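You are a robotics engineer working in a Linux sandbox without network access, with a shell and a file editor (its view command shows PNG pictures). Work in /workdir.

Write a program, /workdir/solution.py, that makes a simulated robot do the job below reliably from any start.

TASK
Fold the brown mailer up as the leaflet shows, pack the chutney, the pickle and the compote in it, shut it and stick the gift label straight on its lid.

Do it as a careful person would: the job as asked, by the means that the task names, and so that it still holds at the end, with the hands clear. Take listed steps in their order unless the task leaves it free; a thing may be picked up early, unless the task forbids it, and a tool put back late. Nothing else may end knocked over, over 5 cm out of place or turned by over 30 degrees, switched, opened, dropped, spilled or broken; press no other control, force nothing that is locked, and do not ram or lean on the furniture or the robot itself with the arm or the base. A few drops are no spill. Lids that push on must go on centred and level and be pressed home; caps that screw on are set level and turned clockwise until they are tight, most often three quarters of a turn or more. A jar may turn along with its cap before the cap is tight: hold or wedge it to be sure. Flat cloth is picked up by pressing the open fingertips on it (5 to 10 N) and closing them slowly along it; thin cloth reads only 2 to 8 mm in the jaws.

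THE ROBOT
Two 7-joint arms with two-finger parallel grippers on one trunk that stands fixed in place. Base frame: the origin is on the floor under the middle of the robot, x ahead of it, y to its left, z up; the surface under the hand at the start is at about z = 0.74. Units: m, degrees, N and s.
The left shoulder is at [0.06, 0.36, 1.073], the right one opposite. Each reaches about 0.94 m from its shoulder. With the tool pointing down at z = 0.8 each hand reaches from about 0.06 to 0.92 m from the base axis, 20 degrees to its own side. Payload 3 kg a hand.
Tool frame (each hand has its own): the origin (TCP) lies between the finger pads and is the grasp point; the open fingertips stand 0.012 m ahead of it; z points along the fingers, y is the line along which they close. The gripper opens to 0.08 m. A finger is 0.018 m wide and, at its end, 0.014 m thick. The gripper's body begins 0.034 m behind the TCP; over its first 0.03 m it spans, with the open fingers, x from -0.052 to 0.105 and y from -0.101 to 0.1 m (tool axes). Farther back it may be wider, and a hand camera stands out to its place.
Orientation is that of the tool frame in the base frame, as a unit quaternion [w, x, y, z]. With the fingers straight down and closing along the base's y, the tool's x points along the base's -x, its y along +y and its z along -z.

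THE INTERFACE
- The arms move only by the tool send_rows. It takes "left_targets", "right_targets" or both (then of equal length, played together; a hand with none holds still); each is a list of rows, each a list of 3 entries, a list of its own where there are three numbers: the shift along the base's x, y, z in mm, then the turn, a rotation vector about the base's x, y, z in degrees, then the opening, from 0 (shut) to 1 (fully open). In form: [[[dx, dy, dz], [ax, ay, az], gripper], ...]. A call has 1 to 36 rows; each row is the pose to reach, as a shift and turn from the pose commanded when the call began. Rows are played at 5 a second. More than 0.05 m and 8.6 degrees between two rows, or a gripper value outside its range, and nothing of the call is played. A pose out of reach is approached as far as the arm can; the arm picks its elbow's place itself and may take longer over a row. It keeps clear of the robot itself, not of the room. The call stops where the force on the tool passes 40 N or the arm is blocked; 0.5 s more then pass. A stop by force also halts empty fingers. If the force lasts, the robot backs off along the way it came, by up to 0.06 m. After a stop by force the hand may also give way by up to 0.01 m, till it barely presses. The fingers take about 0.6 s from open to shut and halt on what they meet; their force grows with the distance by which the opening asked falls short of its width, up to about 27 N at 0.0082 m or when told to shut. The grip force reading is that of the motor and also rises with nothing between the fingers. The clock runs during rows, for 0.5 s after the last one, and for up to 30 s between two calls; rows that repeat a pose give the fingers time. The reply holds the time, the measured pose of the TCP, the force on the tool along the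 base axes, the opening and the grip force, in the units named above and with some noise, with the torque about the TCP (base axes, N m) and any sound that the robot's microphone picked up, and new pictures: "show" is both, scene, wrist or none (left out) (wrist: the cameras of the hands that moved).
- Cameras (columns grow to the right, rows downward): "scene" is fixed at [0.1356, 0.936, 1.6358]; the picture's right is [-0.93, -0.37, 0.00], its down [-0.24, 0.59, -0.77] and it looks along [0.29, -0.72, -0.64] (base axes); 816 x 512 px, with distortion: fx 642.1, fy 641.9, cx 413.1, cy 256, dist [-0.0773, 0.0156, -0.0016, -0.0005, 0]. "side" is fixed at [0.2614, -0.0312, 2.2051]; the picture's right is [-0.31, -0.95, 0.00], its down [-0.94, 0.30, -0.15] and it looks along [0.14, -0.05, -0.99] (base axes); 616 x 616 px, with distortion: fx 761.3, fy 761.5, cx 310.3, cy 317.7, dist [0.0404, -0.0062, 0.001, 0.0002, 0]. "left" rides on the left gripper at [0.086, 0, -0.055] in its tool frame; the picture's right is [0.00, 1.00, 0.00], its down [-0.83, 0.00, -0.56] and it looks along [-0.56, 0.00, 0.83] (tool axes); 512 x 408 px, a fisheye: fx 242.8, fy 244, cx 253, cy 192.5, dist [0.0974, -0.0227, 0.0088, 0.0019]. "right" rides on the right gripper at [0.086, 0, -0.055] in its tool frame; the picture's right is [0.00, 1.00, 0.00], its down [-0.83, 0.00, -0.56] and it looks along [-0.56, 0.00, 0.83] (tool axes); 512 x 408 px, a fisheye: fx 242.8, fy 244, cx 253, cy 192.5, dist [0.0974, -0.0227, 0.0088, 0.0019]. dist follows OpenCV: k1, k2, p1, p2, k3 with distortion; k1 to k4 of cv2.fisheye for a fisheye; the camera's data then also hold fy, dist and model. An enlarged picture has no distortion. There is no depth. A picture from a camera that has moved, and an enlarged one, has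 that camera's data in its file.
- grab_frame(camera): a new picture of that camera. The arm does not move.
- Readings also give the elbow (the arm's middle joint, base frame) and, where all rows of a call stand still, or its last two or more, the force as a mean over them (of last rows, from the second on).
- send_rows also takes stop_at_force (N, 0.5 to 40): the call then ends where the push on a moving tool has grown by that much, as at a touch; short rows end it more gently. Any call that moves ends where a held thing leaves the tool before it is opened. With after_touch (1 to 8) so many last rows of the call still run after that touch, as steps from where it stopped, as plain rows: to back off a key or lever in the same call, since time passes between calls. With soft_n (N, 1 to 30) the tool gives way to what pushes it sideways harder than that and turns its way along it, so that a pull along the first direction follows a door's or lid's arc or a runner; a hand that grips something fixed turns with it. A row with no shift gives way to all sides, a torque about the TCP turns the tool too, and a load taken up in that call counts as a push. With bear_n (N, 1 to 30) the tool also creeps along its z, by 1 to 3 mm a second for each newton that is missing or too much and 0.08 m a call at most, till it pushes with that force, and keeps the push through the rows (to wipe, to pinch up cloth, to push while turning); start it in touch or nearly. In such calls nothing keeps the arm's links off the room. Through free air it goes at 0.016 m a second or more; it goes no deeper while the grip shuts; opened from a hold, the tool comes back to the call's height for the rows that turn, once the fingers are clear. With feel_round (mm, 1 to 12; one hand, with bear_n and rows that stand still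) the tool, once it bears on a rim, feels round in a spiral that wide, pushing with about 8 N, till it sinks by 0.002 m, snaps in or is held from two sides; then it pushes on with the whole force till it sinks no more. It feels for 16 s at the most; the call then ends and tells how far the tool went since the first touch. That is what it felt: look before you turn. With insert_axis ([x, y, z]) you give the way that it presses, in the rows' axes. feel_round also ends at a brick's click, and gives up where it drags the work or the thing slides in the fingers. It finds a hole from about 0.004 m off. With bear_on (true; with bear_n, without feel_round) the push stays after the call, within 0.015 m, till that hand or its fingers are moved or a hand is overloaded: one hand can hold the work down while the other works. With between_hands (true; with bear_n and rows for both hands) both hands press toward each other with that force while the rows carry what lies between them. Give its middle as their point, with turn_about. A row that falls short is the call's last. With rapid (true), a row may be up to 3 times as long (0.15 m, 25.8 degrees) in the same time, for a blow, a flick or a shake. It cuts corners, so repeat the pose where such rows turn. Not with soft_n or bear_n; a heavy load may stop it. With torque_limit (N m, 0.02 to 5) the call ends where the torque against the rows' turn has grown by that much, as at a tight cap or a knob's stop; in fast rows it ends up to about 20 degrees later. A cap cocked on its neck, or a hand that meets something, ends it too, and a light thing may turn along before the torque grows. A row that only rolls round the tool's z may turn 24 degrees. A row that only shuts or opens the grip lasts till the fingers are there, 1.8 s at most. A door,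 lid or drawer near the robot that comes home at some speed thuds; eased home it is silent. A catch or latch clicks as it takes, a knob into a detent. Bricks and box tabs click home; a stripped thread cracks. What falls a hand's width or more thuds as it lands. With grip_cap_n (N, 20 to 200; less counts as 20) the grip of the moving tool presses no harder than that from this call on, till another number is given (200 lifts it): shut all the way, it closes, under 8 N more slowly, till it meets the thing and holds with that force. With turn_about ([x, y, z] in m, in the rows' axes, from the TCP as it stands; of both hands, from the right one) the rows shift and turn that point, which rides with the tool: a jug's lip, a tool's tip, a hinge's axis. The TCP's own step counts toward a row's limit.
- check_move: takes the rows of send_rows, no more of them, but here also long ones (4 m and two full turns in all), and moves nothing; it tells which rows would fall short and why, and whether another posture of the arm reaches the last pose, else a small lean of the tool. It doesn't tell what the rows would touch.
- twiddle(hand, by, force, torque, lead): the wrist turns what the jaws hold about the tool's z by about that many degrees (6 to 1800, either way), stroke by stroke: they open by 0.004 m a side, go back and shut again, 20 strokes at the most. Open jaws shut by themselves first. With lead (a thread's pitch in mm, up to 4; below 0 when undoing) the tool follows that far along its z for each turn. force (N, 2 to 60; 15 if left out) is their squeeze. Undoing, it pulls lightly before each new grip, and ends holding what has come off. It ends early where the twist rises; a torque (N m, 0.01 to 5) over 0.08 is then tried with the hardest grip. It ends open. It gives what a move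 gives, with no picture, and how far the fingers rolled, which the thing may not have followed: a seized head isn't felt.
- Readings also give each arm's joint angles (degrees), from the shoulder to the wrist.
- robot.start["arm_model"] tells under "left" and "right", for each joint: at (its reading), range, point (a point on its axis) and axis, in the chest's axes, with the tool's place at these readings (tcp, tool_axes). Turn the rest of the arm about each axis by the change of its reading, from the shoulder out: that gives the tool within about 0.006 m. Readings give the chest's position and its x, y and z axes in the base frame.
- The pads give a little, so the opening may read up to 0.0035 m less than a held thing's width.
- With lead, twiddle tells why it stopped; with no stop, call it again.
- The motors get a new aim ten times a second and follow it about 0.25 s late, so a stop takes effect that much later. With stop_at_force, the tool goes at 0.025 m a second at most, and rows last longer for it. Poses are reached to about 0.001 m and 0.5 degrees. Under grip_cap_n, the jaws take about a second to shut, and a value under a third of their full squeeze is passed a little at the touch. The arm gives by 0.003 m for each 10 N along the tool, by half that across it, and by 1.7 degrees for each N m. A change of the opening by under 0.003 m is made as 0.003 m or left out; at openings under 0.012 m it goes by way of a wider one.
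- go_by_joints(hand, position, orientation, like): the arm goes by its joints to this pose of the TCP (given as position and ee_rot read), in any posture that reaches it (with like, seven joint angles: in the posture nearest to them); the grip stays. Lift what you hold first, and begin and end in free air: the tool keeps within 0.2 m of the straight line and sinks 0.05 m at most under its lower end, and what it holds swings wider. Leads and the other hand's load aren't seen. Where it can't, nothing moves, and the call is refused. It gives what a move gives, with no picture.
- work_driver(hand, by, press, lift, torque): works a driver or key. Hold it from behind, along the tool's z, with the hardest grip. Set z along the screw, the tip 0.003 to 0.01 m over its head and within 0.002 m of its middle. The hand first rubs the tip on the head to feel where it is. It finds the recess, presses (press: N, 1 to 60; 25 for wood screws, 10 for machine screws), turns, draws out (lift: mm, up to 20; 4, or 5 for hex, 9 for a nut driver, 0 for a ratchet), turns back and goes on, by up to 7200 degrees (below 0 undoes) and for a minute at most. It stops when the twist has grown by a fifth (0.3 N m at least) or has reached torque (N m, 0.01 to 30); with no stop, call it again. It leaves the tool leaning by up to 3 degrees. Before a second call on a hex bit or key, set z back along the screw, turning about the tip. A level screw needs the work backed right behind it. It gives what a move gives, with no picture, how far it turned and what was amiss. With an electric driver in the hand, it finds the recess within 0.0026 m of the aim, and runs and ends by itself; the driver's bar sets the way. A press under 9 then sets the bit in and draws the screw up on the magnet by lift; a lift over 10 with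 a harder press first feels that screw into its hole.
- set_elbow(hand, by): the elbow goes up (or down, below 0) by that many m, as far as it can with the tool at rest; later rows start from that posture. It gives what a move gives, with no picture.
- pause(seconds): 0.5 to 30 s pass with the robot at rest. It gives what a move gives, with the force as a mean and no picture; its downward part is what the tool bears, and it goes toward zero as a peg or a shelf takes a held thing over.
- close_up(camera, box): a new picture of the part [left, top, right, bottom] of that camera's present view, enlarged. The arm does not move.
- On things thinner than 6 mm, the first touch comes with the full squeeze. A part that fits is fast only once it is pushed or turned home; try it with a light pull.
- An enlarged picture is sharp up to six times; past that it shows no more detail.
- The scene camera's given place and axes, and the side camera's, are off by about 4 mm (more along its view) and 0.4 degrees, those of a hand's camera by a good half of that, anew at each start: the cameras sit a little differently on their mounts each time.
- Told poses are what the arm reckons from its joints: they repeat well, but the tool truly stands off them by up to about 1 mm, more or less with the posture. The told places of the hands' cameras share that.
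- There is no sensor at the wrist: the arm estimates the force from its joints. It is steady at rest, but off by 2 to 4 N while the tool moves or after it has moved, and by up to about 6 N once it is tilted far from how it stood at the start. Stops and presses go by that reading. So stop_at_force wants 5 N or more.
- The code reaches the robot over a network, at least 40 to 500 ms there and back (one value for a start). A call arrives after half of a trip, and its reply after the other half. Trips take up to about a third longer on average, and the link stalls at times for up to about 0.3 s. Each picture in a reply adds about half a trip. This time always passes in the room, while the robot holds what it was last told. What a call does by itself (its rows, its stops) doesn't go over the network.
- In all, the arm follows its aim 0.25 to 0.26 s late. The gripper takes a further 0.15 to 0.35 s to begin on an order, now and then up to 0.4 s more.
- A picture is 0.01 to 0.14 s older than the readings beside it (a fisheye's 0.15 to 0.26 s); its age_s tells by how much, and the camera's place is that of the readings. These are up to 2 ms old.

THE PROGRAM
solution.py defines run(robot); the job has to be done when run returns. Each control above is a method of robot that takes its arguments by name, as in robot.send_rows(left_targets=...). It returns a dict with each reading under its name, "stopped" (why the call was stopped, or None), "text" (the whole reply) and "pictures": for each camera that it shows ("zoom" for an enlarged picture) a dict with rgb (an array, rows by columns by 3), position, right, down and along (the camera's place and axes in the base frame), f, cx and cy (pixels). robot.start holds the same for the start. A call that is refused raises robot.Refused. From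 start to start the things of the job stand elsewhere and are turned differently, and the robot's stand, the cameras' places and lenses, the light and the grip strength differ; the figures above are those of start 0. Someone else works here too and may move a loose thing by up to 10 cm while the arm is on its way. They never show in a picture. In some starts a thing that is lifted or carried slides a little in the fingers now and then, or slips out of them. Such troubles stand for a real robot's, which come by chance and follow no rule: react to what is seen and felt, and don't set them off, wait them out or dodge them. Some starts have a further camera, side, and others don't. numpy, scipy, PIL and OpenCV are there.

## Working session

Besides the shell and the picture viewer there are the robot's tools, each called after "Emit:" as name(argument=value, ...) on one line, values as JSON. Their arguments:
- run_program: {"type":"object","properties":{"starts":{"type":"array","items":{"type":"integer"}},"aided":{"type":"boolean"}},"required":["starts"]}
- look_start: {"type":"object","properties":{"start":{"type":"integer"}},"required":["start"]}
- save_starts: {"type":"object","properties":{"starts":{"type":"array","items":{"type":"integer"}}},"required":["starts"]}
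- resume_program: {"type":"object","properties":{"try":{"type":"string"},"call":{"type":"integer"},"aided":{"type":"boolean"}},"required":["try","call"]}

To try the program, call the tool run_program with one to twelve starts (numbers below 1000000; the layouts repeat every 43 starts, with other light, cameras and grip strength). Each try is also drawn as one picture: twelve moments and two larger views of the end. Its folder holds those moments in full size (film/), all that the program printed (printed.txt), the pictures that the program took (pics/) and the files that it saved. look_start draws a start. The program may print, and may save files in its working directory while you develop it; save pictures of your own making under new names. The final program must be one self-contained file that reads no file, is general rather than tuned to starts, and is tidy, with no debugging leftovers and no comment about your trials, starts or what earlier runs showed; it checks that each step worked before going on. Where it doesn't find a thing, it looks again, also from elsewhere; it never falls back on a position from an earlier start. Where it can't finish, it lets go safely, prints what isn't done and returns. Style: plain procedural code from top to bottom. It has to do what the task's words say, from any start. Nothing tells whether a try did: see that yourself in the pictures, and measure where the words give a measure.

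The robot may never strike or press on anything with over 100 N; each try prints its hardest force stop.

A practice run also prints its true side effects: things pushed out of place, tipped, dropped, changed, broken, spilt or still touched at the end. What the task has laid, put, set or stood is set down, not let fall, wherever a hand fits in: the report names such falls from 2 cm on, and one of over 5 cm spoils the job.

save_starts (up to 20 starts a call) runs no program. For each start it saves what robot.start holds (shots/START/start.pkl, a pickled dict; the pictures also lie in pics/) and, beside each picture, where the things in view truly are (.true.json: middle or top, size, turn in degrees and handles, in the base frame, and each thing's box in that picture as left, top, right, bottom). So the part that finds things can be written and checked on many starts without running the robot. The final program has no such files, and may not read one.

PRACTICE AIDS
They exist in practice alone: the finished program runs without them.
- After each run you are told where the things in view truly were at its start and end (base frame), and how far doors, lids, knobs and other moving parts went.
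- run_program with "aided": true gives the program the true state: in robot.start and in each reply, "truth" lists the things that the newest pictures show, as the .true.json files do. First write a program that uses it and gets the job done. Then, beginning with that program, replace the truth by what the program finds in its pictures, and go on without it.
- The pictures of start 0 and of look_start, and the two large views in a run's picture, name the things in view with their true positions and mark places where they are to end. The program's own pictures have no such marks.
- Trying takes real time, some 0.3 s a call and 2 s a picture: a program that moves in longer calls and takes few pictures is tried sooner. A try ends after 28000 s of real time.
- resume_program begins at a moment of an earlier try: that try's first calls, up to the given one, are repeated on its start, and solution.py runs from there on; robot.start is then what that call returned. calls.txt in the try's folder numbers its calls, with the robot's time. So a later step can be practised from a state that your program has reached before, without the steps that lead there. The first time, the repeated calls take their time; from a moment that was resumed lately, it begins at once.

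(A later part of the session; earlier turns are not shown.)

```bash
cd /workdir && cat src/p4_place.py src/p5_clear.py
```

```text
# ---------------------------------------------------------------- surveying the table

MAP_CENTRE, MAP_HALF, MAP_CELL = (600, 0), 850, 5
SURVEY = ((430, 200, 15), (450, 350, 20), (570, 280, 0),  # x, y and tilt of the hands; the first three always
          (520, 170, 15), (500, 430, 15), (640, 380, 5), (640, 180, 10))


def agreed(sightings, count):
    """The `count` places that most sightings agree on, each seen at least twice."""
    places = []
    while sightings and len(places) < count:
        groups = [[other for other in sightings if np.linalg.norm(other[:2] - one[:2]) < 16] for one in sightings]
        group = max(groups[::-1], key=len)
        if len(group) < 2:
            break
        places.append(np.median(group, 0))
        sightings = [one for one in sightings if np.linalg.norm(one[:2] - places[-1][:2]) > 40]
    return places


def view_from(x, y, tilt):
    move_both({hand: [(vec(x, side * y, TABLE + 340), ry(tilt) @ DOWN, 80)] for hand, side in SIDE.items()},
              speed=220)
    return look(*HANDS)


def calibrate_cameras():
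    """Look at the flat blank with the hands turned two ways, which shows how their cameras sit."""
    for _ in range(3):
        x, y, _ = S['place']
        views = []
        for height, yaw in ((280, 0), (280, 90), (140, 90), (140, 0)):
            move_both({hand: [(vec(max(x, 430), y + side * 165, TABLE + height), rz(-side * yaw) @ DOWN, 80)]
                       for hand, side in SIDE.items()}, speed=220)
            views += look(*HANDS)
        S['place'] = search_mailer(views[-2:], 120, 45)
        S['place'], _, S['mount'], _, share = fit_mailer(views, {}, calibrate=True)
        if share > 0.85:
            return views
        S['mount'] = {hand: np.zeros(6) for hand in HANDS}
    raise RuntimeError('the mailer is not found')


def survey():
    """Find the mailer, the jars and the label, and map the free part of the table."""
    views = [make_view(hand, S['last']['pictures'][hand]) for hand in HANDS]
    views += [view for spot in SURVEY[:3] for view in view_from(*spot)]
    S['place'] = search_mailer(views, 320, 90)
    close_views = calibrate_cameras()
    for further in SURVEY[3:] + (None,):
        jars = agreed([jar for view in views for jar in find_jars(view)], 3)
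        label = agreed([label for label in map(find_label, views) if label is not None], 1)
        if len(jars) == 3 and label:
            break
        if further is None:
            raise RuntimeError('a jar or the label is not found')
        views += view_from(*further)
    S['jars'] = dict(zip(('compote', 'chutney', 'pickle'), sorted(jars, key=lambda jar: jar[2])))
    S['label'] = label[0]
    map_table(views + close_views)


def map_cells(points):
    """Column and row in the table's map."""
    return (points[..., 1::-1] - MAP_CENTRE[::-1] + MAP_HALF) / MAP_CELL


def map_table(views):
    """Maps of the distance to what stands fixed on the table, and of the distance from its edge."""
    grid = plan_grid(MAP_CENTRE, MAP_HALF, MAP_CELL)
    bare = np.zeros(grid.shape[:2], np.uint8)
    for view in views:
        places = pixels(view, grid)
        lit = sample(view['rgb'], places)[..., 2] > 0.25 * view['white'][2]
        bare |= (sample(view['table'].astype(np.float32), places) > 0.5) & lit & (places[..., 1] < 245)  # clear of the fingers
    patches = cv2.findContours(cv2.morphologyEx(bare, cv2.MORPH_OPEN, disc(8)), cv2.RETR_EXTERNAL,
                               cv2.CHAIN_APPROX_SIMPLE)[0]
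    corners = np.vstack([patch for patch in patches if cv2.contourArea(patch) * MAP_CELL ** 2 > 200 ** 2])
    top = cv2.fillPoly(bare * 0, [cv2.convexHull(corners)], 1)
    blank = map_cells(to_world(MARK_POINT))
    loose = cv2.dilate(fill_panels(bare.shape, [blank]), disc(1))
    for jar in S['jars'].values():
        cv2.circle(loose, map_cells(jar).round().astype(int), 9, 1, -1)
    fixed = cv2.morphologyEx(top & (1 - (bare | loose)), cv2.MORPH_OPEN, disc(4))
    feeder = to_world([(x, y, 0) for x, y in mirrored([(-57, 40), (-34, 60), (86, 60)])], S['label'])
    cv2.fillPoly(fixed, [map_cells(feeder).round().astype(np.int32)], 1)
    for name, region in (('clearance', 1 - fixed), ('inland', top)):
        S[name] = (cv2.distanceTransform(region, cv2.DIST_L2, 5)
                   - cv2.distanceTransform(1 - region, cv2.DIST_L2, 5)) * MAP_CELL


def shortfall(name, points, wanted):
    """By how much each row of world points fails to keep the wanted distance in this map."""
    return np.maximum(wanted - sample(S[name], map_cells(points)), 0).max(-1)


def rectangle(x_low, x_high, y_low, y_high):
    return [(x, y, 0) for x in np.linspace(x_low, x_high, 12) for y in np.linspace(y_low, y_high, 12)]


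def placing_trouble(places):
    """How far the flat blank at these places comes too near an obstacle or hangs over the table's edge."""
    return (shortfall('clearance', np.array([to_world(MARK_POINT[::3], place) for place in places]), 20)
            + shortfall('inland', np.array([to_world(rectangle(-67, 67, -177, 177), place) for place in places]), 5))


def wrist_reach(hand, x, y, places):
    """Level distance from the shoulder to a wrist at this point beside the mailer, for each of its places."""
    return from_shoulder(hand, [to_world((x, SIDE[hand] * y, 0), place) for place in places])


def choose_workplace():
    """A place square to the robot with room for both hands round the blank and for the jars on its left."""
    places = np.array([(x, y, 0) for x in range(380, 541, 5) for y in range(-100, 281, 10)], float)
    hands = rectangle(-140, 110, -400, 345) + rectangle(-200, 145, -260, 260) + rectangle(145, 250, 0, 220)
    trouble = (placing_trouble(places) + shortfall('clearance', np.array([to_world(hands, p) for p in places]), 15)
               + shortfall('inland', np.array([to_world([(200, 320, 0)], place) for place in places]), 45))
    cramped = sum(np.maximum(350 - wrist_reach(hand, -92, y, places), 0) ** 2 for hand in HANDS for y in (110, 230))
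    stretched = np.maximum(wrist_reach('left', 296, 105, places) - 725, 0) ** 2
    return places[np.argmin(4 * trouble + cramped / 500 + stretched / 200 + (places[:, 1] / 80) ** 2)]


def plan_slide(goal):
    """Places by which the blank slides to the goal without brushing anything."""
    def route(via):
        return np.vstack([np.linspace(S['place'], via, 7), np.linspace(via, goal, 7)[1:]])

    def cost(places):
        return placing_trouble(places).sum() + 0.1 * np.linalg.norm(np.diff(places, axis=0) * (1, 1, 3), axis=1).sum()

    return min((route((S['place'] + goal) / 2 + (x, y, (goal - S['place'])[2] * part))
                for x in (0, -30, 30, -60) for y in (0, -50, 50) for part in (0, -0.5, 0.5)), key=cost)


def strain(points):
    """By how much the left wrist above these points is too near its shoulder or too far from it."""
    return np.maximum(abs(from_shoulder('left', points) - 535) - 220, 0)


def in_the_way(points, route):
    """Whether jars at these points would hinder the blank on its route or the left hand, or be hard to reach."""
    x, y, _ = to_box(points, route[-1]).T
    swept = np.vstack([to_world(MARK_POINT[::4], place) for place in route])
    near = np.array([np.linalg.norm(swept - point, axis=1).min() < 55 for point in points])
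    return near | (y < 385) & (x < 145) | (y < 295) | (strain(points) > 0)


def parking_spot(name, route):
    spots = to_world([(x, y, 0) for x in range(-40, 400, 15) for y in range(300, 560, 15)], route[-1])
    others = np.array([jar[:2] for other, jar in S['jars'].items() if other != name])
    crowding = np.maximum(90 - np.linalg.norm(spots[:, None, :2] - others, axis=2).min(1), 0)
    trouble = (100 * in_the_way(spots, route) + crowding + shortfall('clearance', spots[:, None], 80)
               + shortfall('inland', spots[:, None], 55))
    return spots[np.argmin(10 * trouble + np.linalg.norm(spots - to_world((120, 330, 0), route[-1]), axis=1))]


# ---------------------------------------------------------------- making room

GRIP_HEIGHT = 30  # of the fingertips over a jar's foot


def jar_pose(place, height, grip, opening):
    yaw, lean = grip
    return vec(*place[:2], TABLE + height + 12), rz(yaw) @ ry(lean) @ DOWN, opening


def holds_jar():
    return abs(gap('left') - 2 * JAR_RADIUS) < 6


def spot_jars():
    """Update the jars' places from the left hand's camera; gives the names of those seen."""
    seen = find_jars(look('left')[0], S['left'][0], 240, 1)
    pairs = sorted((np.linalg.norm((jar - known) / (70, 70, 8)), name, number)
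                   for name, known in S['jars'].items() for number, jar in enumerate(seen))
    matched = {}
    for distance, name, number in pairs:
        if distance < 3.5 and name not in matched and number not in matched.values():
            matched[name] = number
            S['jars'][name] = vec(*seen[number][:2], S['jars'][name][2])
    return matched


def choose_grip(name, place, leans=(0, 10, 20, 30, -10, -20)):
    """The hand's yaw and lean that keep the open fingers clear of the other jars and the wrist in reach."""
    def merit(grip):
        yaw, lean = grip
        fingers = [place[:2] + along(yaw + 90) * reach for reach in (-47, 47)]
        room = min([np.linalg.norm(finger - jar[:2]) for finger in fingers
                    for other, jar in S['jars'].items() if other != name] + [52])
        return room - 0.03 * abs(yaw) - 0.8 * abs(lean) - 2 * strain(place[:2] + 210 * sin(lean) * along(yaw))

    return max(((yaw, lean) for yaw in range(-75, 76, 15) for lean in leans), key=merit)


def pick_jar(name):
    """Take a jar by its sides with the left hand and lift it a little; gives the hand's lean."""
    for shift in ((0, 0), (0, 0), (-70, 0), (0, 90), (70, 0), (0, 0), (0, -40), (0, 0)):
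        aim = S['jars'][name][:2] + shift
        grip = choose_grip(name, aim)
        hover('left', jar_pose(aim, 130, grip, 80))
        if name not in spot_jars() or np.linalg.norm(S['jars'][name][:2] - aim) > 20:
            continue
        place = S['jars'][name]
        if move('left', jar_pose(place, 70, grip, 80), jar_pose(place, GRIP_HEIGHT, grip, 80), speed=100):
            set_jaws('left', 0)
            if holds_jar() and rise('left', 15) and holds_jar():
                S['carrier'] = 'left'
                return grip[1]
        set_jaws('left', 80)
    raise RuntimeError(f'the {name} could not be picked up')


def carry_jar(name, goal, grip):
    """Carry the held jar to a place; just over the table if a way round the other jars is free. False if it is lost."""
    start, goal, parts = S['jars'][name][:2], goal[:2], np.linspace(0, 1, 14)[:, None]
    vias = plan_grid((start + goal) / 2, 200, 20).reshape(-1, 1, 3)[..., :2]
    ways = np.hstack([start + parts * (vias - start), vias + parts * (goal - vias)])

    def crowding(points, room):
        distances = np.linalg.norm(ways[:, :, None] - points[:, :2], axis=3).min(2, initial=room)
        return np.minimum(distances[:, 0], distances[:, -1]) - distances.min(1)

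    marks = folded(MARK_POINT, MARK_PANEL, S['place'], S['folds'])[::8]
    hindered = crowding(np.array([jar for other, jar in S['jars'].items() if other != name]), 74)
    trouble = (hindered + 3 * crowding(marks[marks[:, 2] > TABLE + 30], 140) + strain(ways).max(1)
               + shortfall('clearance', ways, 80) + shortfall('inland', ways, 35))
    best = np.argmin(100 * trouble + np.linalg.norm(np.diff(ways, axis=1), axis=(1, 2)))
    height = GRIP_HEIGHT + (15 if hindered[best] < 4 else JAR_HEIGHT + 12)
    move('left', *((vec(*point, TABLE + height + 12), S['left'][1], 0) for point in (start, vias[best, 0])),
         jar_pose(goal, height, grip, 0), speed=200)
    S['jars'][name][:2] = S['left'][0][:2]
    return holds_jar()


def set_jar_down(place, floor, grip, opening):
    """Lower the held jar till it stands, and let go; False if it was lost before."""
    if move('left', jar_pose(place, floor + GRIP_HEIGHT + 12, grip, 0)):
        move('left', jar_pose(place, floor + GRIP_HEIGHT - 1, grip, 0), speed=20)
    held = holds_jar()
    set_jaws('left', opening)
    S['carrier'] = None
    return held


def put_aside(name, lean, route):
    """Stand the held jar on a free spot left of the mailer; False if it was lost on the way."""
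    spot = parking_spot(name, route)
    grip = choose_grip(name, spot, [lean])
    return carry_jar(name, spot, grip) and set_jar_down(spot, 0, grip, 80)


def park_jar(name, route):
    for _ in range(3):
        if put_aside(name, pick_jar(name), route):
            return
    raise RuntimeError(f'the {name} could not be moved aside')


def slide_blank(route):
    """Press a fingertip on each side wall and slide the blank along the route."""
    def tips(height):
        return {hand: [pose_at((0, side * 150, height))] for hand, side in SIDE.items()}

    move_both(tips(8))
    S['unloaded'] = {hand: force(hand)[2] for hand in HANDS}
    move_both(tips(0), speed=15)
    for hand in HANDS:
        press_down(hand, 12)
    held = {hand: (to_box(S[hand][0]), rz(-S['place'][2]) @ S[hand][1]) for hand in HANDS}
    move_both({hand: [(to_world(point, place), rz(place[2]) @ rotation, 0) for place in route[1:]]
               for hand, (point, rotation) in held.items()}, speed=45)
    S['place'] = vec(*(measured('left')[0] + measured('right')[0])[:2] / 2, route[-1][2])


def view_blank():
    for poses in ({hand: [shifted(S[hand], (0, 0, max(TABLE + 150 - S[hand][0][2], 0)))] for hand in HANDS},
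                  {hand: [pose_at((0, side * 150, 150))] for hand, side in SIDE.items()}):
        move_both(poses, speed=220)
    observe(HANDS)


def make_room():
    """Move the jars that are in the way, then slide the blank to where both hands can work on it."""
    goal = choose_workplace()
    for _ in range(8):
        route = plan_slide(goal)
        hindering = [name for name, jar in S['jars'].items() if in_the_way(vec(*jar[:2], TABLE)[None], route)[0]]
        if hindering:
            hover('right', (vec(450, -330, TABLE + 220), DOWN, 80))
            for name in hindering:
                park_jar(name, route)
        expected = S['place']
        view_blank()
        if np.linalg.norm(S['place'] - expected) > 15:
            continue
        if (abs(S['place'] - goal) < (8, 12, 2.5)).all():
            return
        slide_blank(plan_slide(goal))
        view_blank()
    raise RuntimeError('the mailer could not be slid to a free place')
```

```bash
cd /workdir && cat src/p7_pack.py src/p8_label.py src/p9_run.py
```

```text
# ---------------------------------------------------------------- packing

PACKING = {'chutney': (4, 0), 'pickle': (-24, 30), 'compote': (-24, -33)}  # where the fingers fit beside each jar


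def shift_tray():
    """Take the tray by its right wall and slide it to where the lid and the label are in easy reach."""
    places = np.array([(x, y, 0) for x in range(440, 541, 5) for y in np.arange(-200, 1, 10) + S['place'][1]])
    tray = np.array([to_world(rectangle(-67, 67, -110, 110), place) for place in places])
    goal = places[np.argmin(shortfall('inland', tray, 15) + shortfall('clearance', tray, 80)
                            + np.linalg.norm(places[:, :2] - (465, 30), axis=1) / 10)]
    for _ in range(3):
        if (abs(S['place'] - goal) < (15, 30, 5)).all():
            return
        hover('right', finger_pose('right', -15, 105, 45, 45, finger=0))
        move('right', finger_pose('right', -15, 105, 45, 45, finger=0))
        set_jaws('right', 0)
        S['place'] = goal
        move('right', finger_pose('right', -15, 105, 45, 0, finger=0), speed=60)
        set_jaws('right', 45)
        inspect('right', -20, 270)


def round_the_wing(place):
    """Take the empty left hand to above a place, keeping clear of the lid's upright wing."""
    start, goal = to_box([S['left'][0], vec(*place[:2], TABLE)])[:, :2]
    corners = [(x, max(y, 290)) for x, y in (start, goal) if max(start[0], goal[0]) > 0]
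    rise('left', max(TABLE + 140 - S['left'][0][2], 0))
    move('left', *(pose_at((*point, 140), DOWN, 80) for point in corners + [goal]), speed=220)
    raise_elbow('left')


def jars_in_box():
    """How many jars stand in the tray."""
    round_the_wing(to_world((-15, 0, 0)))
    seen = find_jars(look('left')[0], S['place'], 140, 1, JAR_HEIGHT + 3)
    return sum((abs(to_box((x, y, TABLE))[:2]) < (50, 85)).all() for x, y, _ in seen)


def push_jar(start, end, opening):
    """Lower the fingertips into the tray at `start` and push on to `end`."""
    move('left', pose_at((*start, 62), DOWN, opening))
    move('left', pose_at((*start, 30), DOWN, opening), pose_at((*end, 30), DOWN, opening), speed=60)
    back = 0.75 * vec(*end) + 0.25 * vec(*start)
    move('left', pose_at((*back, 32), DOWN, opening), pose_at((*back, 90), DOWN, opening))


def pack_jar(name):
    """Fetch a jar, lift it over the left wall and stand it in the tray."""
    before, upright = jars_in_box(), (S['place'][2], 0)
    for _ in range(5):
        round_the_wing(S['jars'][name])
        lean = pick_jar(name)
        if lean:  # a leaning hand doesn't fit in the tray
            put_aside(name, lean, [S['place']])
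        elif carry_jar(name, to_world((-30, 290, 0)), upright):
            observe(['right'])
            if holds_jar() and move('left', pose_at((-30, 170, GRIP_HEIGHT + 15)), pose_at((-30, 160, 120)),
                                    pose_at((*PACKING[name], 120)), speed=220):
                set_jar_down(to_world((*PACKING[name], 0)), 3, upright, 60)
            S['jars'][name][:2] = S['left'][0][:2]
            if jars_in_box() > before:
                return
    raise RuntimeError(f'the {name} is not in the box')


def pack():
    go_by_joints('left', pose_at((-20, 300, 200), DOWN, 80), 0)
    shift_tray()
    hover('right', finger_pose('right', -20, 345, 170, 80, finger=0))
    pack_jar('chutney')
    push_jar((-42, 0), (0, 0), 24)
    pack_jar('pickle')
    push_jar((-24, -18), (-24, 15), 0)
    pack_jar('compote')


# ---------------------------------------------------------------- shutting the lid

LID_HINGE, LID_LENGTH = vec(66.5, 70.5), 130  # x and z of the hinge


def side_pose(hand, x, y, z, opening, thickness=0):
    """The hand lies level and comes from its own side; the front finger's tip is at this point."""
    side = SIDE[hand]
    return pose_at((x, side * y, z), rx(-side * 90) @ rz(90 * side) @ DOWN, opening,
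                   (0, side * (opening / 2 + thickness), 12))


def top_pose(x, z, opening, lean=0, thickness=0, y=0, finger=1):
    """The left hand closes along the box's x; its front (1) or back (-1) finger's tip is at this point."""
    return pose_at((x, y, z), ry(lean) @ rz(-90) @ DOWN, opening, (0, -finger * (opening / 2 + thickness), 12))


def outer_face(angle, length):
    """A point on the outer face of a flap of the upright lid, which is bent toward the robot by `angle`."""
    return length * along(angle + 90) + 1.5 * along(angle)


def clamp_wing(hand):
    """Sweep the wing round and squeeze it flat on the lid."""
    def behind(angle, length, opening, thickness=0):
        return side_pose(hand, *(vec(66.5, 97) + outer_face(angle, length)), 155, opening, thickness)

    go_by_joints(hand, side_pose(hand, 95, 280, 230, S[hand][2], 14), 10)
    move(hand, side_pose(hand, 95, 200, 155, 60, 14), side_pose(hand, 95, 142, 155, 60, 14))
    move(hand, *(behind(angle, 47, 60, 14) for angle in range(0, 91, 15)),
         *(behind(*step) for step in ((100, 35, 60), (115, 37, 55), (130, 38, 48), (145, 38, 38), (160, 38, 26),
                                      (170, 38, 14))), side_pose(hand, 66.5, 59, 155, 0), speed=80, dwell=3)
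    return gap(hand) > 4.5


def release_wing(hand):
    move(hand, side_pose(hand, 51.5, 59, 155, 30), side_pose(hand, 36.5, 59, 155, 60), dwell=1)
    move(hand, side_pose(hand, 36.5, 200, 155, 60))


def straighten_wing():
    """The long squeeze leaves the right wing bent too far in; a finger round its edge draws it back."""
    def hook(x, y, yaw=37):
        return pose_at((x, -y, 150), rz(-yaw) @ rx(80) @ rz(-90) @ DOWN, 0, (0, 14, 12))

    if move('right', hook(-25, 130, 10), hook(-25, 50), hook(21, 50)):
        move('right', hook(21, 79), speed=50, dwell=1)
        move('right', hook(0, 79))
    move('right', hook(-25, 79), hook(-25, 130, 10), side_pose('right', 36.5, 280, 230, 0))


def hold_tuck_flap():
    hover('left', top_pose(31.5, 305, 70, y=290))
    move('left', top_pose(31.5, 305, 70), top_pose(31.5, 235, 70), speed=200)
    move('left', top_pose(66.5, 235, 0), dwell=3)
    move('left', top_pose(66.5, 231, 0), speed=20)
    return gap('left') > 1.2


def tuck_claw(lid):
    """The front finger holds the tuck flap bent under, the back finger lies on the lid."""
    tip = outer_face(118, 38) + (0, LID_LENGTH)
    return top_pose(*(LID_HINGE + rz(lid)[:2, :2] @ tip), (1.5 - tip[0]) / cos(50), 50 - lid)


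def bend_tuck_flap():
    def behind(angle, length, thickness=0):
        return top_pose(*(LID_HINGE + (0, LID_LENGTH) + outer_face(angle, length)), 70,
                        np.interp(angle, (30, 100), (25, 50)), thickness)

    go_by_joints('left', top_pose(100, 320, S['left'][2], 25, 14, 250), 30)
    return (move('left', top_pose(100, 320, 70, 25, 14), top_pose(88, 245, 70, 25, 14))
            and move('left', *(behind(angle, 45, 14) for angle in (0, 15, 30, 45)),
                     *(behind(angle, 38) for angle in (55, 70, 85, 100, 118)), tuck_claw(0), speed=80, dwell=2))


def lower_lid():
    """Swing the lid down till the tuck flap is inside the front wall, then press it home."""
    move('left', *map(tuck_claw, np.linspace(0, 55, 8)))
    move('left', *map(tuck_claw, (60, 65, 70)), speed=60)
    reach = np.linalg.norm(tip_of('left', (0, S['left'][2] / 2, 12))[::2] - LID_HINGE)
    move('left', *(top_pose(*(LID_HINGE + outer_face(lid, reach + further)), opening, lean, finger=-1)
                   for lid, further, lean, opening in ((72, 3, -18, 70), (76, 8, -12, 80), (82, 12, -6, 80),
                                                       (87, 16, 0, 80), (90, 16, 0, 80), (94, 16, 0, 80))),
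         speed=30, dwell=2)
    rise('left', 70)


def shut():
    hover('left', pose_at((-20, 290, 200), DOWN, 80))
    observe(HANDS)
    if not (hold_tuck_flap() and clamp_wing('right')):
        raise RuntimeError('the right wing could not be creased')
    move('right', side_pose('right', 66.5, 59, 151, 0), speed=20)
    move('left', top_pose(41.5, 235, 50), dwell=2)
    move('left', top_pose(41.5, 315, 50), top_pose(41.5, 315, 50, y=290), speed=200)
    if not clamp_wing('left'):
        raise RuntimeError('the left wing could not be creased')
    release_wing('left')
    move('left', side_pose('left', 36.5, 280, 230, 60))
    if not bend_tuck_flap():
        raise RuntimeError('the tuck flap could not be bent')
    release_wing('right')
    straighten_wing()
    lower_lid()
    closing = ('lid', 'tuck', 'left wing', 'right wing')
    inspect('left', -20, 200, **dict.fromkeys(closing, 90))
    if min(S['folds'][name] for name in closing) < 78:
        raise RuntimeError('the lid is not shut')
    S['locked'] += closing
    S['folds'].update(dict.fromkeys(closing, 90))


# ---------------------------------------------------------------- the gift label

LID_TOP, LABEL_SHIFT = 70.5, -20  # the leaflet shows the label right of the lid's middle
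PITCH, BITE = 50, 14  # of the fingers under the level, and how much of the label they take


def pinch_pose(place, point, opening, swing, steeper=0):
    """The right fingertips at a point of this frame, the pads sloping forward and swung in their plane."""
    rotation = rz(place[2]) @ ry(PITCH + steeper - 90) @ rz(-90) @ DOWN @ ry(swing)
    return to_world(point, place) - rotation @ vec(0, 0, 12), rotation, opening


def spot_label():
    """Look down on the feeder, from several places if need be, and update the label's place."""
    for shift in ((0, 0), (0, 0), (0, 80), (70, 0), (-60, 0), (0, -60)):
        outward = S['label'][:2] + shift - S['shoulder']['right']
        aim = S['shoulder']['right'] + outward * np.clip(1, *vec(380, 690) / np.linalg.norm(outward))
        hover('right', (vec(*aim, TABLE + 230), DOWN, 34), 230)
        label = find_label(look('right')[0], S['label'], 200, 1)
        if label is not None:
            S['label'] = label
            return
    raise RuntimeError('the label is not on its feeder')


def withdraw_right():
    """Bring the right hand, high over everything, to an upright posture beside the box."""
    rise('right', TABLE + 320 - S['right'][0][2])
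    go_by_joints('right', pose_at((0, -340, 320), DOWN, 80))


def label_drift():
    """How far the label lies from where it was spotted; NaN if it isn't seen lying there."""
    label = find_label(look('right')[0], S['label'], 160, 1)
    return np.nan if label is None else np.linalg.norm(label[:2] - S['label'][:2])


def peel_label():
    """Pinch the end that overhangs the feeder and peel the label off; gives the hand's swing, or None."""
    def path(swing):
        return [pinch_pose(S['label'], (BITE - LABEL_LENGTH / 2 + x, 0, LABEL_HEIGHT + z), opening, swing, steeper)
                for x, z, opening, steeper in ((-15, 150, 34, 15), (-28, 2, 34, 0), (0, 2, 34, 0), (0, 5, 0, 0),
                                               (6, 16, 0, 0), (19, 45, 0, 0), (33, 77, 0, 4), (50, 140, 0, 8))]

    def effort(swing):
        return solve_arm('right', path(swing)[1], 10)[1] + abs(swing) / 15

    for swing in sorted((0, 20, -20, 35), key=effort):
        above, before, under, shut_on, *peeling = path(swing)
        go_by_joints('right', above, 10, before)
        if in_reach('right', path(swing)):
            break
    move('right', above, blend(above, before, 0.4))
    if label_drift() > 10:
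        return None
    if not move('right', before, under, speed=100):
        move('right', before, above)
        return None
    move('right', shut_on, dwell=5)
    for pose in peeling:
        move('right', pose, speed=60)
    if label_drift() < 15:
        return None
    S['carrier'] = 'right'
    return swing


def lay_label(swing):
    """Touch the label's hanging end on the lid and roll the rest down while drawing back."""
    def at(x, height, opening=0):
        return pinch_pose(S['place'], (x, LABEL_SHIFT, LID_TOP + height), opening, swing)

    far_end, lowest = LABEL_LENGTH / 2, 17 + 9 * abs(sin(swing)) * sin(PITCH)
    go_by_joints('right', at(far_end - 54, 150), 10, at(far_end - 140, 60))
    observe(['left'])
    move('right', at(far_end - 54, 100), dwell=4)
    rolling = [at(far_end - np.sqrt(97 ** 2 - height ** 2), height) for height in (81, 70, 55, 40, 28, lowest)]
    move('right', *rolling, speed=40)
    set_jaws('right', 14, 4)
    S['carrier'] = None
    move('right', shifted(S['right'], (-35, 0, 0)), speed=30)
    move('right', shifted(S['right'], (-10, -20, 90)))


def label_on_lid():
    """The label's place in the box frame, or None."""
    hover('left', pose_at((30, 0, 190), DOWN, 80))
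    observe(['left'])
    label = find_label(look('left')[0], S['place'], 160, 1, LID_TOP)
    return None if label is None else vec(*to_box((*label[:2], TABLE))[:2], label[2] - S['place'][2])


def press_label(label):
    """Dab the label down with both fingertips, from its far end to its near end."""
    for x in np.linspace(48, -48, 8):
        above = pose_at((label[0] + x, label[1], LID_TOP + 6), DOWN, 30)
        move('left', shifted(S['left'], (0, 0, 9)), above)
        move('left', shifted(above, (0, 0, -9)), speed=15)
    rise('left', 120)


def stick_label():
    withdraw_right()
    for _ in range(4):
        hover('left', pose_at((0, 260, 170), DOWN, 80))
        spot_label()
        swing = peel_label()
        if swing is None:
            continue
        lay_label(swing)
        withdraw_right()
        label = label_on_lid()
        if label is not None:
            press_label(label)
            break
    label = label_on_lid()
    if label is None:
        raise RuntimeError('the label is not on the lid')
    if abs(label[2]) > 6 or abs(label[0]) > 14:
        raise RuntimeError('the label does not sit straight on the lid')


# ---------------------------------------------------------------- the job

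STEPS = [survey, make_room, crease_blank, stand_walls, fold_left, fold_right, pack, shut, stick_label]


def run(robot):
    start_up(robot)
    for number, step in enumerate(STEPS):
        try:
            step()
        except (RuntimeError, robot.Refused) as trouble:
            print(f'Stopped, as {trouble}.')
            print('Not done:', ', '.join(left.__name__.replace('_', ' ') for left in STEPS[number:]))
            let_go()
            return
    print('The mailer is folded, packed, shut and labelled.')
```

```bash
cd /workdir && cat src/dbg.py src/x_latch.py src/x_prong.py src/x_hold.py mk.sh tools/ev.sh tools/lg.sh tools/st.sh tools/last.sh tools/ed.py tools/ld.py
```

```text
# ================================================================ DEV ONLY
import pickle, json, glob, time as _time
np.set_printoptions(precision=1, suppress=True, linewidth=220)
D={'n':0,'truth':{}}
_command=command
def command(name,**k):
    D['n']+=1
    try: r=_command(name,**k)
    except Exception as e: print('  REFUSED',D['n'],name,str(e)[:200]); raise
    if 'truth' in r:
        t=r['truth']; t=t['things'] if isinstance(t,dict) else t; D['truth']={x['name']:x for x in t}
    if name in('send_rows','go_by_joints','pause'):
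        for l in r['text'].split('\n'):
            if l.startswith('heard'): print('  SOUND',D['n'],l)
            if 'out of reach' in l: print('  SHORT',D['n'],l[:160])
        if r['stopped']: print('  STOP',D['n'],r['stopped'][:100])
    return r
_make_view=make_view
def make_view(hand,picture):
    v=_make_view(hand,picture); v['n']=D['n']
    pickle.dump({'hand':hand,'pic':picture,'truth':D['truth'],'S':{k:S[k] for k in('place','folds','mount','white')}},open(f"view{D['n']:03d}{hand[0]}.pkl",'wb'))
    return v
TN={'back':'back wall','front':'front wall','lid':'lid','tuck':'tuck flap'}
for _h in HANDS: TN.update({_h+' back ear':_h+' back ear',_h+' front ear':_h+' front ear',_h+' outer':_h+' outer wall',_h+' ridge':_h+' wall top',_h+' inner':_h+' inner wall',_h+' wing':_h+' lid wing'})
def tfolds(): return {k:D['truth']['brown mailer '+n]['now'] for k,n in TN.items() if 'brown mailer '+n in D['truth']}
def tplace():
    t=D['truth']; A=[];B=[]
    piv={'':(0,0),' back wall':(66.5,0),' front wall':(-66.5,0),' left outer wall':(0,108.4),' right outer wall':(0,-108.4)}
    flat={' lid':(135.4,0),' tuck flap':(265.2,0),' left wall top':(0,177.4),' right wall top':(0,-177.4),' left inner wall':(0,184.2),' right inner wall':(0,-184.2),' left back ear':(101.7,105),' right back ear':(101.7,-105),' left front ear':(-101.7,105),' right front ear':(-101.7,-105),' left lid wing':(198.7,97),' right lid wing':(198.7,-97)}
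    for n,p in {**piv,**flat}.items():
        x=t.get('brown mailer'+n)
        if x is None: continue
        q=x.get('pivot',x['centre'])
        if n in flat and q[2]>0.7425: continue
        A.append(p); B.append(np.array(q[:2])*1000)
    m=t.get('brown mailer')
    if len(A)<2 and not m: return None
    A=np.array(A,float); B=np.array(B); a=A-A.mean(0); b=B-B.mean(0); sn=(a[:,0]*b[:,1]-a[:,1]*b[:,0]).sum(); cs=(a*b).sum()
    if m: sn+=3000*sin(m['yaw']+90); cs+=3000*cos(m['yaw']+90)
    yaw=np.degrees(np.arctan2(sn,cs))
    return np.r_[B.mean(0)-rz(yaw)[:2,:2]@A.mean(0),yaw]
def ab(n): return ''.join(w[0] for w in n.split()) if ' ' in n else n[0].upper()
def elbows(): return [round(swivel(h,arm_chain(h,S['last'][h+'_joint angles'])[2])) for h in HANDS]
def others(tag):
    names=JARS if 'jar' in tag else ('gift label',) if 'label' in tag else ()
    tp=tplace(); tp=S['place'] if tp is None else tp
    return [f"{n[:4]}{to_box(np.array(t['centre'])*1000,tp).round()}"+(f"t{t['tilt']}" if t.get('tilt') else '')+(f" yaw{(t['yaw']-tp[2])%180-90:.0f} z{np.array(t['foot_top_z'])*1000-740}" if n[0]=='g' else '') for n,t in D['truth'].items() if n in names]
def note(tag,*more):
    tp=tplace(); tf=tfolds()
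    fs=' '.join(f"{ab(k)}={v:.0f}"+(f"/{tf[k]:.0f}" if k in tf and abs(tf[k]-v)>1.5 else '') for k,v in S['folds'].items() if (abs(v)>1.5 and abs(v-90.5)>2.5) or abs(tf.get(k,v)-v)>2.5)
    print(f"[{D['n']} {S['last']['time_s']:.0f}s] {tag}",*more,'|',S['place'] if tp is None else S['place']-tp,fs,'| F',force('left').round(),force('right').round(),'sw',elbows(),*others(tag))
import builtins, copy, traceback, functools
LOG=open("log.txt","w") if "OFFLINE" not in globals() else None
def print(*a,**k): builtins.print(*a,**k,file=LOG,flush=True)
def traced(name,extra=lambda r:''):
    f=globals()[name]
    def g(*a,**k):
        r=f(*a,**k); note(name,*[x for x in a if isinstance(x,(str,list,tuple))][:3],extra(r)); return r
    g.__name__=name; globals()[name]=g
_fit=fit_mailer
def fit_mailer(*a,**k):
    r=_fit(*a,**k)
    D['fit']=r[3],r[4]
    if r[4]<0.8: print('   fit',r[3],round(r[4],2),r[0])
    return r
for _n in ('pick_jar','carry_jar','set_jar_down','slide_blank','lift_flap','bend_flap','raise_wall','hold_both_walls','raise_side_wall','roll_in','latch','hold_left_ridge','choose_workplace','shift_tray','jars_in_box','push_jar','clamp_wing','release_wing','straighten_wing','hold_tuck_flap','bend_tuck_flap','lower_lid','spot_label','label_drift','peel_label','lay_label','label_on_lid','press_label'): traced(_n,lambda r:'' if r is None else r)
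traced('observe',lambda r:'%d %.2f'%D['fit'])
for _n in globals().get('TRACE',()): traced(_n)
_mb=move_both
def move_both(paths,*a,**k):
    r=_mb(paths,*a,**k)
    if D.get('verbose') or not r:
        tf=tfolds(); print('    mv',D['n'],*[f"{h[0]}{tip_of(h)} g{gap(h):.1f} F{force(h).round()}" for h in paths],' '.join(f'{ab(k)}={v:.0f}' for k,v in tf.items() if abs(v)>1.5 and abs(v-90.5)>2.5))
    return r
def run(robot):
    first=0
    if robot.start['time_s']>0:
        best=(1e9,)
        for f in sorted(glob.glob('/workdir/runs/*/stage*.pkl')):
            d=pickle.load(open(f,'rb')); l=d['S']['last']
            e=abs(l['time_s']-robot.start['time_s'])*.3+sum(1000*np.linalg.norm(np.subtract(l[h+'_position'],robot.start[h+'_position'])) for h in HANDS)
            if e<=best[0]: best=(e,f,d)
        builtins.print('resume',best[:2]); S.update({'clicks':0,'carrier':None,'shoulder':{'left':vec(60,360),'right':vec(60,-360)},**best[2]['S']},robot=robot,last=robot.start); first=best[2]['i']; D['n']=best[2]['n']
    else: start_up(robot)
    try:
        for i,step in list(enumerate(STEPS))[first:]:
            pickle.dump({'i':i,'n':D['n'],'S':{k:({a:b for a,b in v.items() if a!='pictures'} if k=='last' else v) for k,v in S.items() if k!='robot'}},open(f'stage{i}.pkl','wb'))
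            print('== STAGE',i,step.__name__,'after call',D['n']); step()
        builtins.print('DONE')
    except Exception as e:
        print(traceback.format_exc()); builtins.print('FAILED in',step.__name__,repr(e)[:200]); let_go()
    for c in ('scene','side'):
        try: cv2.imwrite(f'end_{c}.png',command('grab_frame',camera=c)['pictures'][c]['rgb'][:,:,::-1])
        except Exception: pass
    note('end')
def restore_at(robot,run_name,call,keep=None):
    """dev: state for resume_program at any call of a run"""
    ds=[pickle.load(open(f,'rb')) for f in glob.glob(f'/workdir/runs/{run_name}/stage*.pkl')]
    d=max((d for d in ds if d['n']<=call),key=lambda d:d['n']); S.update({'clicks':0,'carrier':None,'shoulder':{'left':vec(60,360),'right':vec(60,-360)},**d['S']},robot=robot,last=robot.start); D['n']=call
    vs=[f for f in sorted(glob.glob(f'/workdir/runs/{run_name}/view*.pkl')) if d['n']<int(f[-8:-5])<=call]
    if vs: S.update(pickle.load(open(vs[-1],'rb'))['S'])
    if d['n']<call:
        for h in HANDS:
            if h!=keep: S[h]=(*measured(h),gap(h))
    command('pause',seconds=0.5)
def tab(hand):
    tf=tfolds(); o,r,i=(tf.get(hand+' '+n,np.nan) for n in('outer','ridge','inner'))
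    return (vec(108.5,1.5)+69*along(o)+6.8*along(o+r)+69.3*along(o+r+i)).round(1),o,r,i
def wall_state(tag,hand):
    tp=tplace(); tf=tfolds(); p,R=measured(hand); g=gap(hand); s=SIDE[hand]
    tp=S['place'] if tp is None else tp
    a=to_box(p+R@vec(0,-s*g/2,12),tp); t=tab(hand)
    print(f"  {D['n']} {tag} A y{a[1]*s:.1f} z{a[2]:.1f} g{g:.1f}/{S[hand][2]:.0f} F{force(hand)[1]*s:.0f},{force(hand)[2]:.0f} tab{t[0]} o{t[1]:.1f} r{t[2]:.1f} box{(tp-S['place'])[1]*s:.1f},{(tp-S['place'])[2]:.1f} dy{(to_box(S[hand][0])-to_box(p))[1]*s:.1f} e{tf.get(hand+' front ear',0):.0f},{tf.get(hand+' back ear',0):.0f} H{force(OTHER[hand])[2]:.0f}")
_mb2=move_both
def move_both(paths,*a,**k):
    r=_mb2(paths,*a,**k)
    if D.get('wall'): wall_state('',D['wall'])
    return r
_c2=command
def command(name,**k):
    r=_c2(name,**k)
    if name=='pause' and D.get('wall'): wall_state('wait',D['wall'])
    return r
BEDS=[('098_start17',250),('098_start5',257),('098_start0',279),('098_start3',273),('098_start23',257),('098_start25',287)]
def bed(robot):
    def t(r,c): return float([l for l in open(f'/workdir/runs/{r}/calls.txt') if l.split()[0]==str(c)][0].split()[1])
    r,c=min(BEDS,key=lambda b:abs(t(*b)-robot.start['time_s'])); restore_at(robot,r,c,'right'); print(r,c)
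    S['folds'].update({'left outer':37,'left inner':55})
def walls():
    t=D['truth']; tp=tplace()
    print('     ',*[f"{ab(n)}{to_box(np.array(t['brown mailer '+n]['centre'])*1000,tp)}" for n in ('right lid wing','right front ear','right back ear','left front ear','left back ear') if 'brown mailer '+n in t],gap('right'),force('right'))
def astride(y, z, opening): return finger_pose('left', 0, y, z, opening, finger=0)
def prelude():
    hand='left'
    move(hand, astride(99, 34, 22), astride(100, 34, 18), astride(101, 34, 14), speed=15, dwell=3)
    S['place'][1] += tip_of(hand)[1] + gap(hand) / 2 - 109.2
    set_jaws(hand, 60, 2)
    move(hand, astride(124, 33, 60), astride(124, 28, 60), astride(120, 24, 54), astride(116, 22, 46),
             astride(116, 22, 40), astride(116, 22, 36), speed=25, dwell=2)
def run(robot):
    bed(robot)
    D['wall']='left'
    move('right',shifted(S['right'],(0,0,0.5),53),speed=0.5); walls()
    latch('left')
    walls()
def walls():
    t=D['truth']; tp=tplace()
    print('  ',tp,*[f"{ab(n)}{to_box(np.array(t['brown mailer '+n]['centre'])*1000,tp).round()}{t['brown mailer '+n]['now']}" for n in ('right front ear','right back ear','left front ear','left back ear') if 'brown mailer '+n in t],tfolds().get('front'),force('left').round(),force('right').round())
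def shot(name):
    for c in ('scene','side'):
        try: p=command('grab_frame',camera=c)['pictures'][c]
        except Exception: continue
        q=to_world((-20,60,60))/1000-np.array(p['position']); u=np.array([q@p['right'],q@p['down']])/(q@p['along'])*p['f']+(p['cx'],p['cy'])
        r=command('close_up',camera=c,box=[int(u[0]-90),int(u[1]-70),int(u[0]+90),int(u[1]+70)])
        cv2.imwrite(f'{name}_{c}.png',r['pictures']['zoom']['rgb'][:,:,::-1])
def run(robot):
    restore_at(robot,'098_start20',226); S['left']=(*S['left'][:2],0); S['folds'].update(front=39,back=91)
    shot('a'); walls()
    start = S['folds']['front']
    above = prong_pose(*front_ear_top(start) + (0, 25))
    go_by_joints('right', shifted(above, (0, -70, 110)), 10)
    move('right', shifted(above, (0, 0, 30)), above); shot('b'); walls()
    move('right', prong_pose(*front_ear_top(start) - (0, 5.5)), speed=30); walls()
    for k,wall in enumerate(np.linspace(start, 90, 9)[1:]):
        move('right', prong_pose(*front_ear_top(wall) - (0, 5.5)), speed=60); print(round(wall)); walls()
        if k==4: shot('c')
def shot(name):
    for c in ('scene','side'):
        try: p=command('grab_frame',camera=c)['pictures'][c]
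        except Exception: continue
        q=to_world((0,110,150))/1000-np.array(p['position']); u=np.array([q@p['right'],q@p['down']])/(q@p['along'])*p['f']+(p['cx'],p['cy'])
        r=command('close_up',camera=c,box=[max(int(u[0]-140),0),max(int(u[1]-110),0),int(u[0]+140),int(u[1]+110)])
        cv2.imwrite(f'{name}_{c}.png',r['pictures']['zoom']['rgb'][:,:,::-1])
    command('grab_frame',camera='right')
_c3=command
def command(name,**k):
    r=_c3(name,**k)
    if name in('send_rows','go_by_joints'): note(name,tip_of('left').round(),np.round(r['left_joint angles']))
    return r
def run(robot):
    restore_at(robot,'098_start9',331); command('grab_frame',camera='right')
    def palm(y, z): return pose_at((0, y, z), rx(-12) @ DOWN, 80, (0, -30, -35))
    go_by_joints('left', palm(200, 200), 35, palm(107, 80)); shot('a')
    move('left', palm(150, 190)); move('left', palm(107, 180)); shot('b')
    for z in (150,120,100,82): move('left', palm(107, z))
    shot('c')
#!/bin/bash
# mk.sh [x_name]: dev build (with dbg);  mk.sh final: the clean program
cd /workdir/src
if [ "$1" = final ]; then cat p[0-9]*.py > ../solution.py; else cat p[0-9]*.py dbg.py ${1:+$1.py} > ../solution.py; fi
python3 -m py_compile ../solution.py && wc -l ../solution.py
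#!/bin/bash
# ev.sh run: only the events (stops, shortfalls, refusals, bad fits) with the stage
for d in /workdir/runs/$1*; do echo "=== $(basename $d)"; awk '/STOP|SHORT|REFUSED|^   fit|Error|SOUND/{print; p=1; next} /^== STAGE/{next} p&&/^\[/{print "      -> " $2,$3,$4,$5; p=0}' $d/log.txt | sed 's/out of reach, approached as far as the arm can://; s/the force on the tool passed its limit//; s/(the readings.*//; s/stopped in //; s/ (1 is at the shoulder)//; s/  */ /g' | grep -v 'click, click' | cut -c1-${2:-150}; done
#!/bin/bash
# lg.sh run [n]: tail of logs
for d in /workdir/runs/$1*; do echo "=== $(basename $d)"; grep -v '^  File\|^     \|^    [a-z_]*(.*)$\|^Traceback\|^$' $d/log.txt | sed 's/out of reach, approached as far as the arm can://; s/  */ /g; s/\. / /g; s/\.\]/]/g; s/\[ /[/g; s/ (1 is at the shoulder)//' | cut -c1-${3:-200} | tail -${2:-10}; done
#!/bin/bash
# st.sh run stage n [width]: n log lines from a stage on
grep -v '^  File\|^     \|^    [a-z_]*(.*)$\|^Traceback\|^$\|raise Run\|r=f(' /workdir/runs/$1/log.txt | grep "STAGE $2" -A$3 | sed 's/out of reach, approached as far as the arm can://; s/the force on the tool passed its limit//; s/(the readings.*//; s/; the commanded.*//; s/stopped in //; s/  */ /g; s/\. / /g; s/\.\]/]/g; s/\[ /[/g; s/ [lr]w=[-0-9/]*//g; s/ [lr][bf]e=9[0-9]\(\/[89][0-9]\)\?//g' | cut -c1-${4:-170}
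#!/bin/bash
d=$(ls -d /workdir/runs/* | tail -1); basename $d
sed 's/out of reach, approached as far as the arm can://; s/the force on the tool passed its limit//; s/(the readings.*//; s/; the commanded.*//; s/stopped in //; s/  */ /g; s/\. / /g; s/\.\]/]/g; s/\[ /[/g' $d/log.txt | grep -v "^ mv" | cut -c1-${1:-150}; date
def sub(p,*pairs):
    p='/workdir/src/'+p; s=open(p).read()
    for a,b in pairs:
        assert s.count(a)==1,(p,a,s.count(a)); s=s.replace(a,b)
    open(p,'w').write(s)
def between(p,a,b,new):
    p='/workdir/src/'+p; s=open(p).read(); i=s.index(a); j=s.index(b,i+1) if b else len(s); open(p,'w').write(s[:i]+new+s[j:])
import sys,time,glob,pickle; sys.path.insert(0,'/workdir/tools')
from truth import truth,start
for f in sorted(glob.glob('/workdir/src/p[0-9]*.py')): exec(open(f).read())
OFFLINE=1; _mv=make_view; CW=choose_workplace
exec(open('/workdir/src/dbg.py').read()); make_view=_mv
def load(run,pat='*'):
    out=[]; S['white']={}
    for f in sorted(glob.glob(f'/workdir/runs/{run}*/view{pat}.pkl')):
        d=pickle.load(open(f,'rb')); S['white']=d['S'].get('white',S['white']); v=make_view(d['hand'],d['pic']); v['truth']=d['truth']; v['S']=d['S']; v['file']=f; out.append(v)
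    return out
def restore(v):
    import copy; S.update(copy.deepcopy(v['S'])); D['truth']=v['truth']
def draw(v,scale=2,place=None,folds=None):
    im=cv2.resize((v['rgb']-4).clip(0,255).astype(np.uint8)[:,:,::-1],None,fx=scale,fy=scale,interpolation=cv2.INTER_CUBIC)
    place=S['place'] if place is None else place; folds=folds or S['folds']
    for u in model_mask(v,place,folds)[1][2]: cv2.circle(im,tuple(((u+.5)*scale-.5).round().astype(int).tolist()),0,(0,0,255),-1)
    for u in find_edges(v,place,folds,4)[3]: cv2.circle(im,tuple(((u+.5)*scale-.5).round().astype(int).tolist()),1,(0,255,0),-1)
    return im
```

```bash
cd /workdir && for d in runs/098_* runs/090_* runs/076_*; do echo "$(basename $d) $(grep -B2 '] hold_left_ridge' $d/log.txt | grep -o 'sw \[[^]]*\]' | tr '\n' ' ') $(grep -m1 choose_workplace $d/log.txt | cut -d'|' -f1 | cut -d' ' -f3-)"; done; tools/st.sh 098_start9 5 14 190
```

```text
098_start0  choose_workplace [460.  20.   0.] 
098_start14 sw [1, -3] sw [40, -3]  choose_workplace [490. 280.   0.] 
098_start17  choose_workplace [455. 130.   0.] 
098_start20  choose_workplace [415. 200.   0.] 
098_start23  choose_workplace [460.  20.   0.] 
098_start25  choose_workplace [465.  30.   0.] 
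098_start28 sw [64, -2]  choose_workplace [460.  20.   0.] 
098_start3  choose_workplace [465.  30.   0.] 
098_start39 sw [25, -2] sw [10, -2]  choose_workplace [415.  70.   0.] 
098_start40  choose_workplace [440.  50.   0.] 
098_start5  choose_workplace [455.  70.   0.] 
098_start9 sw [4, -3] sw [58, -3]  choose_workplace [450.  10.   0.] 
090_start0  choose_workplace [460.  20.   0.] 
090_start22 sw [9, -1] sw [24, -1]  choose_workplace [450. 120.   0.] 
090_start25  choose_workplace [465.  30.   0.] 
090_start33 sw [28, -1] sw [24, -1]  choose_workplace [445. 170.   0.] 
090_start35  choose_workplace [460.  20.   0.] 
090_start37 sw [2, -1] sw [26, -1]  choose_workplace [475.  90.   0.] 
090_start41 sw [31, -1] sw [28, -1]  choose_workplace [475.  60.   0.] 
090_start5  choose_workplace [455.  70.   0.] 
076_start2 sw [6, 17] sw [-6, 17]  choose_workplace [430. 130.   0.] 
076_start20 sw [-4, 17] sw [9, 17]  choose_workplace [415. 200.   0.] 
076_start31 sw [36, 21] sw [30, 21]  choose_workplace [450.  60.   0.] 
076_start33  choose_workplace [445. 170.   0.] 
076_start41 sw [2, 17] sw [-1, 17]  choose_workplace [475.  60.   0.] 
076_start6 sw [2, 18] sw [-12, 18]  choose_workplace [490. 180.   0.] 
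== STAGE 5 fold_right after call 331
[337 619s] hold_left_ridge | [-23.6 -11.5 12.3] ri=24 | F [-4 2 18] [0 0 0] sw [58, -3]
 fit 68 0.26 [448.7 6.4 3.5]
[341 622s] observe ['right'] 240 0.89 | [-0.5 -1.2 0.1] ri=24 | F [-4 1 18] [0 0 0] sw [58, -3]
[345 632s] bend_flap right | [-1.3 -1.5 -0.2] ri=24/71 | F [-4 2 16] [1 1 0] sw [58, 2]
[348 635s] observe ['right'] right inner 234 0.90 | [0.3 -0.3 -0.3] ri=74/71 | F [-4 -0 17] [-0 2 -1] sw [57, -2]
[353 646s] raise_side_wall right | [0.5 -0.3 -0.2] ro=0/37 ri=74/55 | F [-1 -0 18] [-1 0 -1] sw [57, 1]
 fit 143 0.77 [471.7 19.4 -7.9]
 fit 142 0.76 [471.7 19.5 -7.8]
 fit 141 0.75 [471.7 19.4 -7.9]
 fit 143 0.75 [471.6 19.5 -7.8]
[361 653s] observe ['right'] right outer 219 0.88 | [-0.1 -0.3 -0.4] ro=37 ri=57/55 | F [-1 0 17] [2 0 -1] sw [57, 0]
[365 663s] roll_in right True | [-0.5 -1.6 -0.3] ro=37/90 rr=0/12 ri=57/140 | F [-2 2 18] [1 3 4] sw [57, -14]
 SOUND 371 heard: click, click
[376 698s] latch right | [0.8 0.5 0.1] ro=37/90 rr=0/88 ri=57/92 | F [-1 -0 17] [1 1 -0] sw [57, -9]
```

```bash
cd /workdir && for d in runs/076_* runs/090_start{22,33,37,41} runs/098_start{14,28,39,9}; do echo "== $(basename $d)"; awk '/^== STAGE 5/{p=1} /^== STAGE 6/{p=0} p&&/SHORT|STOP|REFUSED/' $d/log.txt | sed 's/out of reach, approached as far as the arm can://; s/the force on the tool passed its limit//; s/(the readings.*//'| cut -c1-170; done
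```

```text
== 076_start2
  SHORT 298 right hand  row 7 (row 7: the arm would meet the other arm; short by 0.006 m and 0.0 degrees)
  SHORT 300 right hand  row 1 (row 1: the arm would meet the other arm; short by 0.012 m and 0.0 degrees)
  STOP 338 stopped in row 2 (right hand):  at 42 N 
== 076_start20
  SHORT 306 right hand  row 6 (row 6: joint 1 at its end (1 is at the shoulder); short by 0.015 m and 0.0 degrees)
  STOP 314 stopped in row 1 (left hand):  at 40 N 
  SHORT 316 right hand  row 6 (row 6: joint 1 at its end (1 is at the shoulder); short by 0.015 m and 0.0 degrees)
  SHORT 324 right hand  row 2 (row 2: joint 1 at its end (1 is at the shoulder); short by 0.012 m and 5.0 degrees)
  STOP 340 stopped in row 3 (left hand):  at 40 N 
== 076_start31
  STOP 314 stopped in row 4 (left hand):  at 40 N 
== 076_start33
== 076_start41
  STOP 365 stopped in row 2 (right hand):  at 40 N 
== 076_start6
  SHORT 313 right hand  row 7 (row 7: the arm would meet the other arm; short by 0.01 m and 0.0 degrees)
  SHORT 315 right hand  row 1 (row 1: the arm would meet the other arm; short by 0.014 m and 0.0 degrees)
  STOP 326 stopped in row 2 (left hand):  at 40 N 
  STOP 349 stopped in row 2 (right hand):  at 42 N 
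  STOP 369 stopped in row 5 (left hand):  at 40 N 
  SHORT 371 right hand  row 2 (row 2: the arm would meet the other arm; short by 0.029 m and 0.0 degrees)
  STOP 382 stopped in row 2 (left hand):  at 40 N 
== 090_start22
== 090_start33
== 090_start37
== 090_start41
  STOP 492 stopped in row 5 (right hand):  at 48 N 
  STOP 514 stopped in row 4 (right hand):  at 42 N 
  STOP 536 stopped in row 4 (right hand):  at 40 N 
== 098_start14
== 098_start28
  STOP 345 stopped in row 8 (left hand):  at 42 N 
  STOP 346 stopped in row 5 (left hand):  at 48 N 
  STOP 347 stopped in row 7 (left hand):  at 42 N 
== 098_start39
  STOP 311 stopped in row 3 (left hand):  at 40 N 
  STOP 314 stopped in row 3 (left hand):  at 40 N 
  STOP 315 stopped in row 2 (right hand): the held thing left the tool; the commanded pose is now the measured 
  STOP 319 stopped in row 6 (left hand):  at 40 N 
== 098_start9
```

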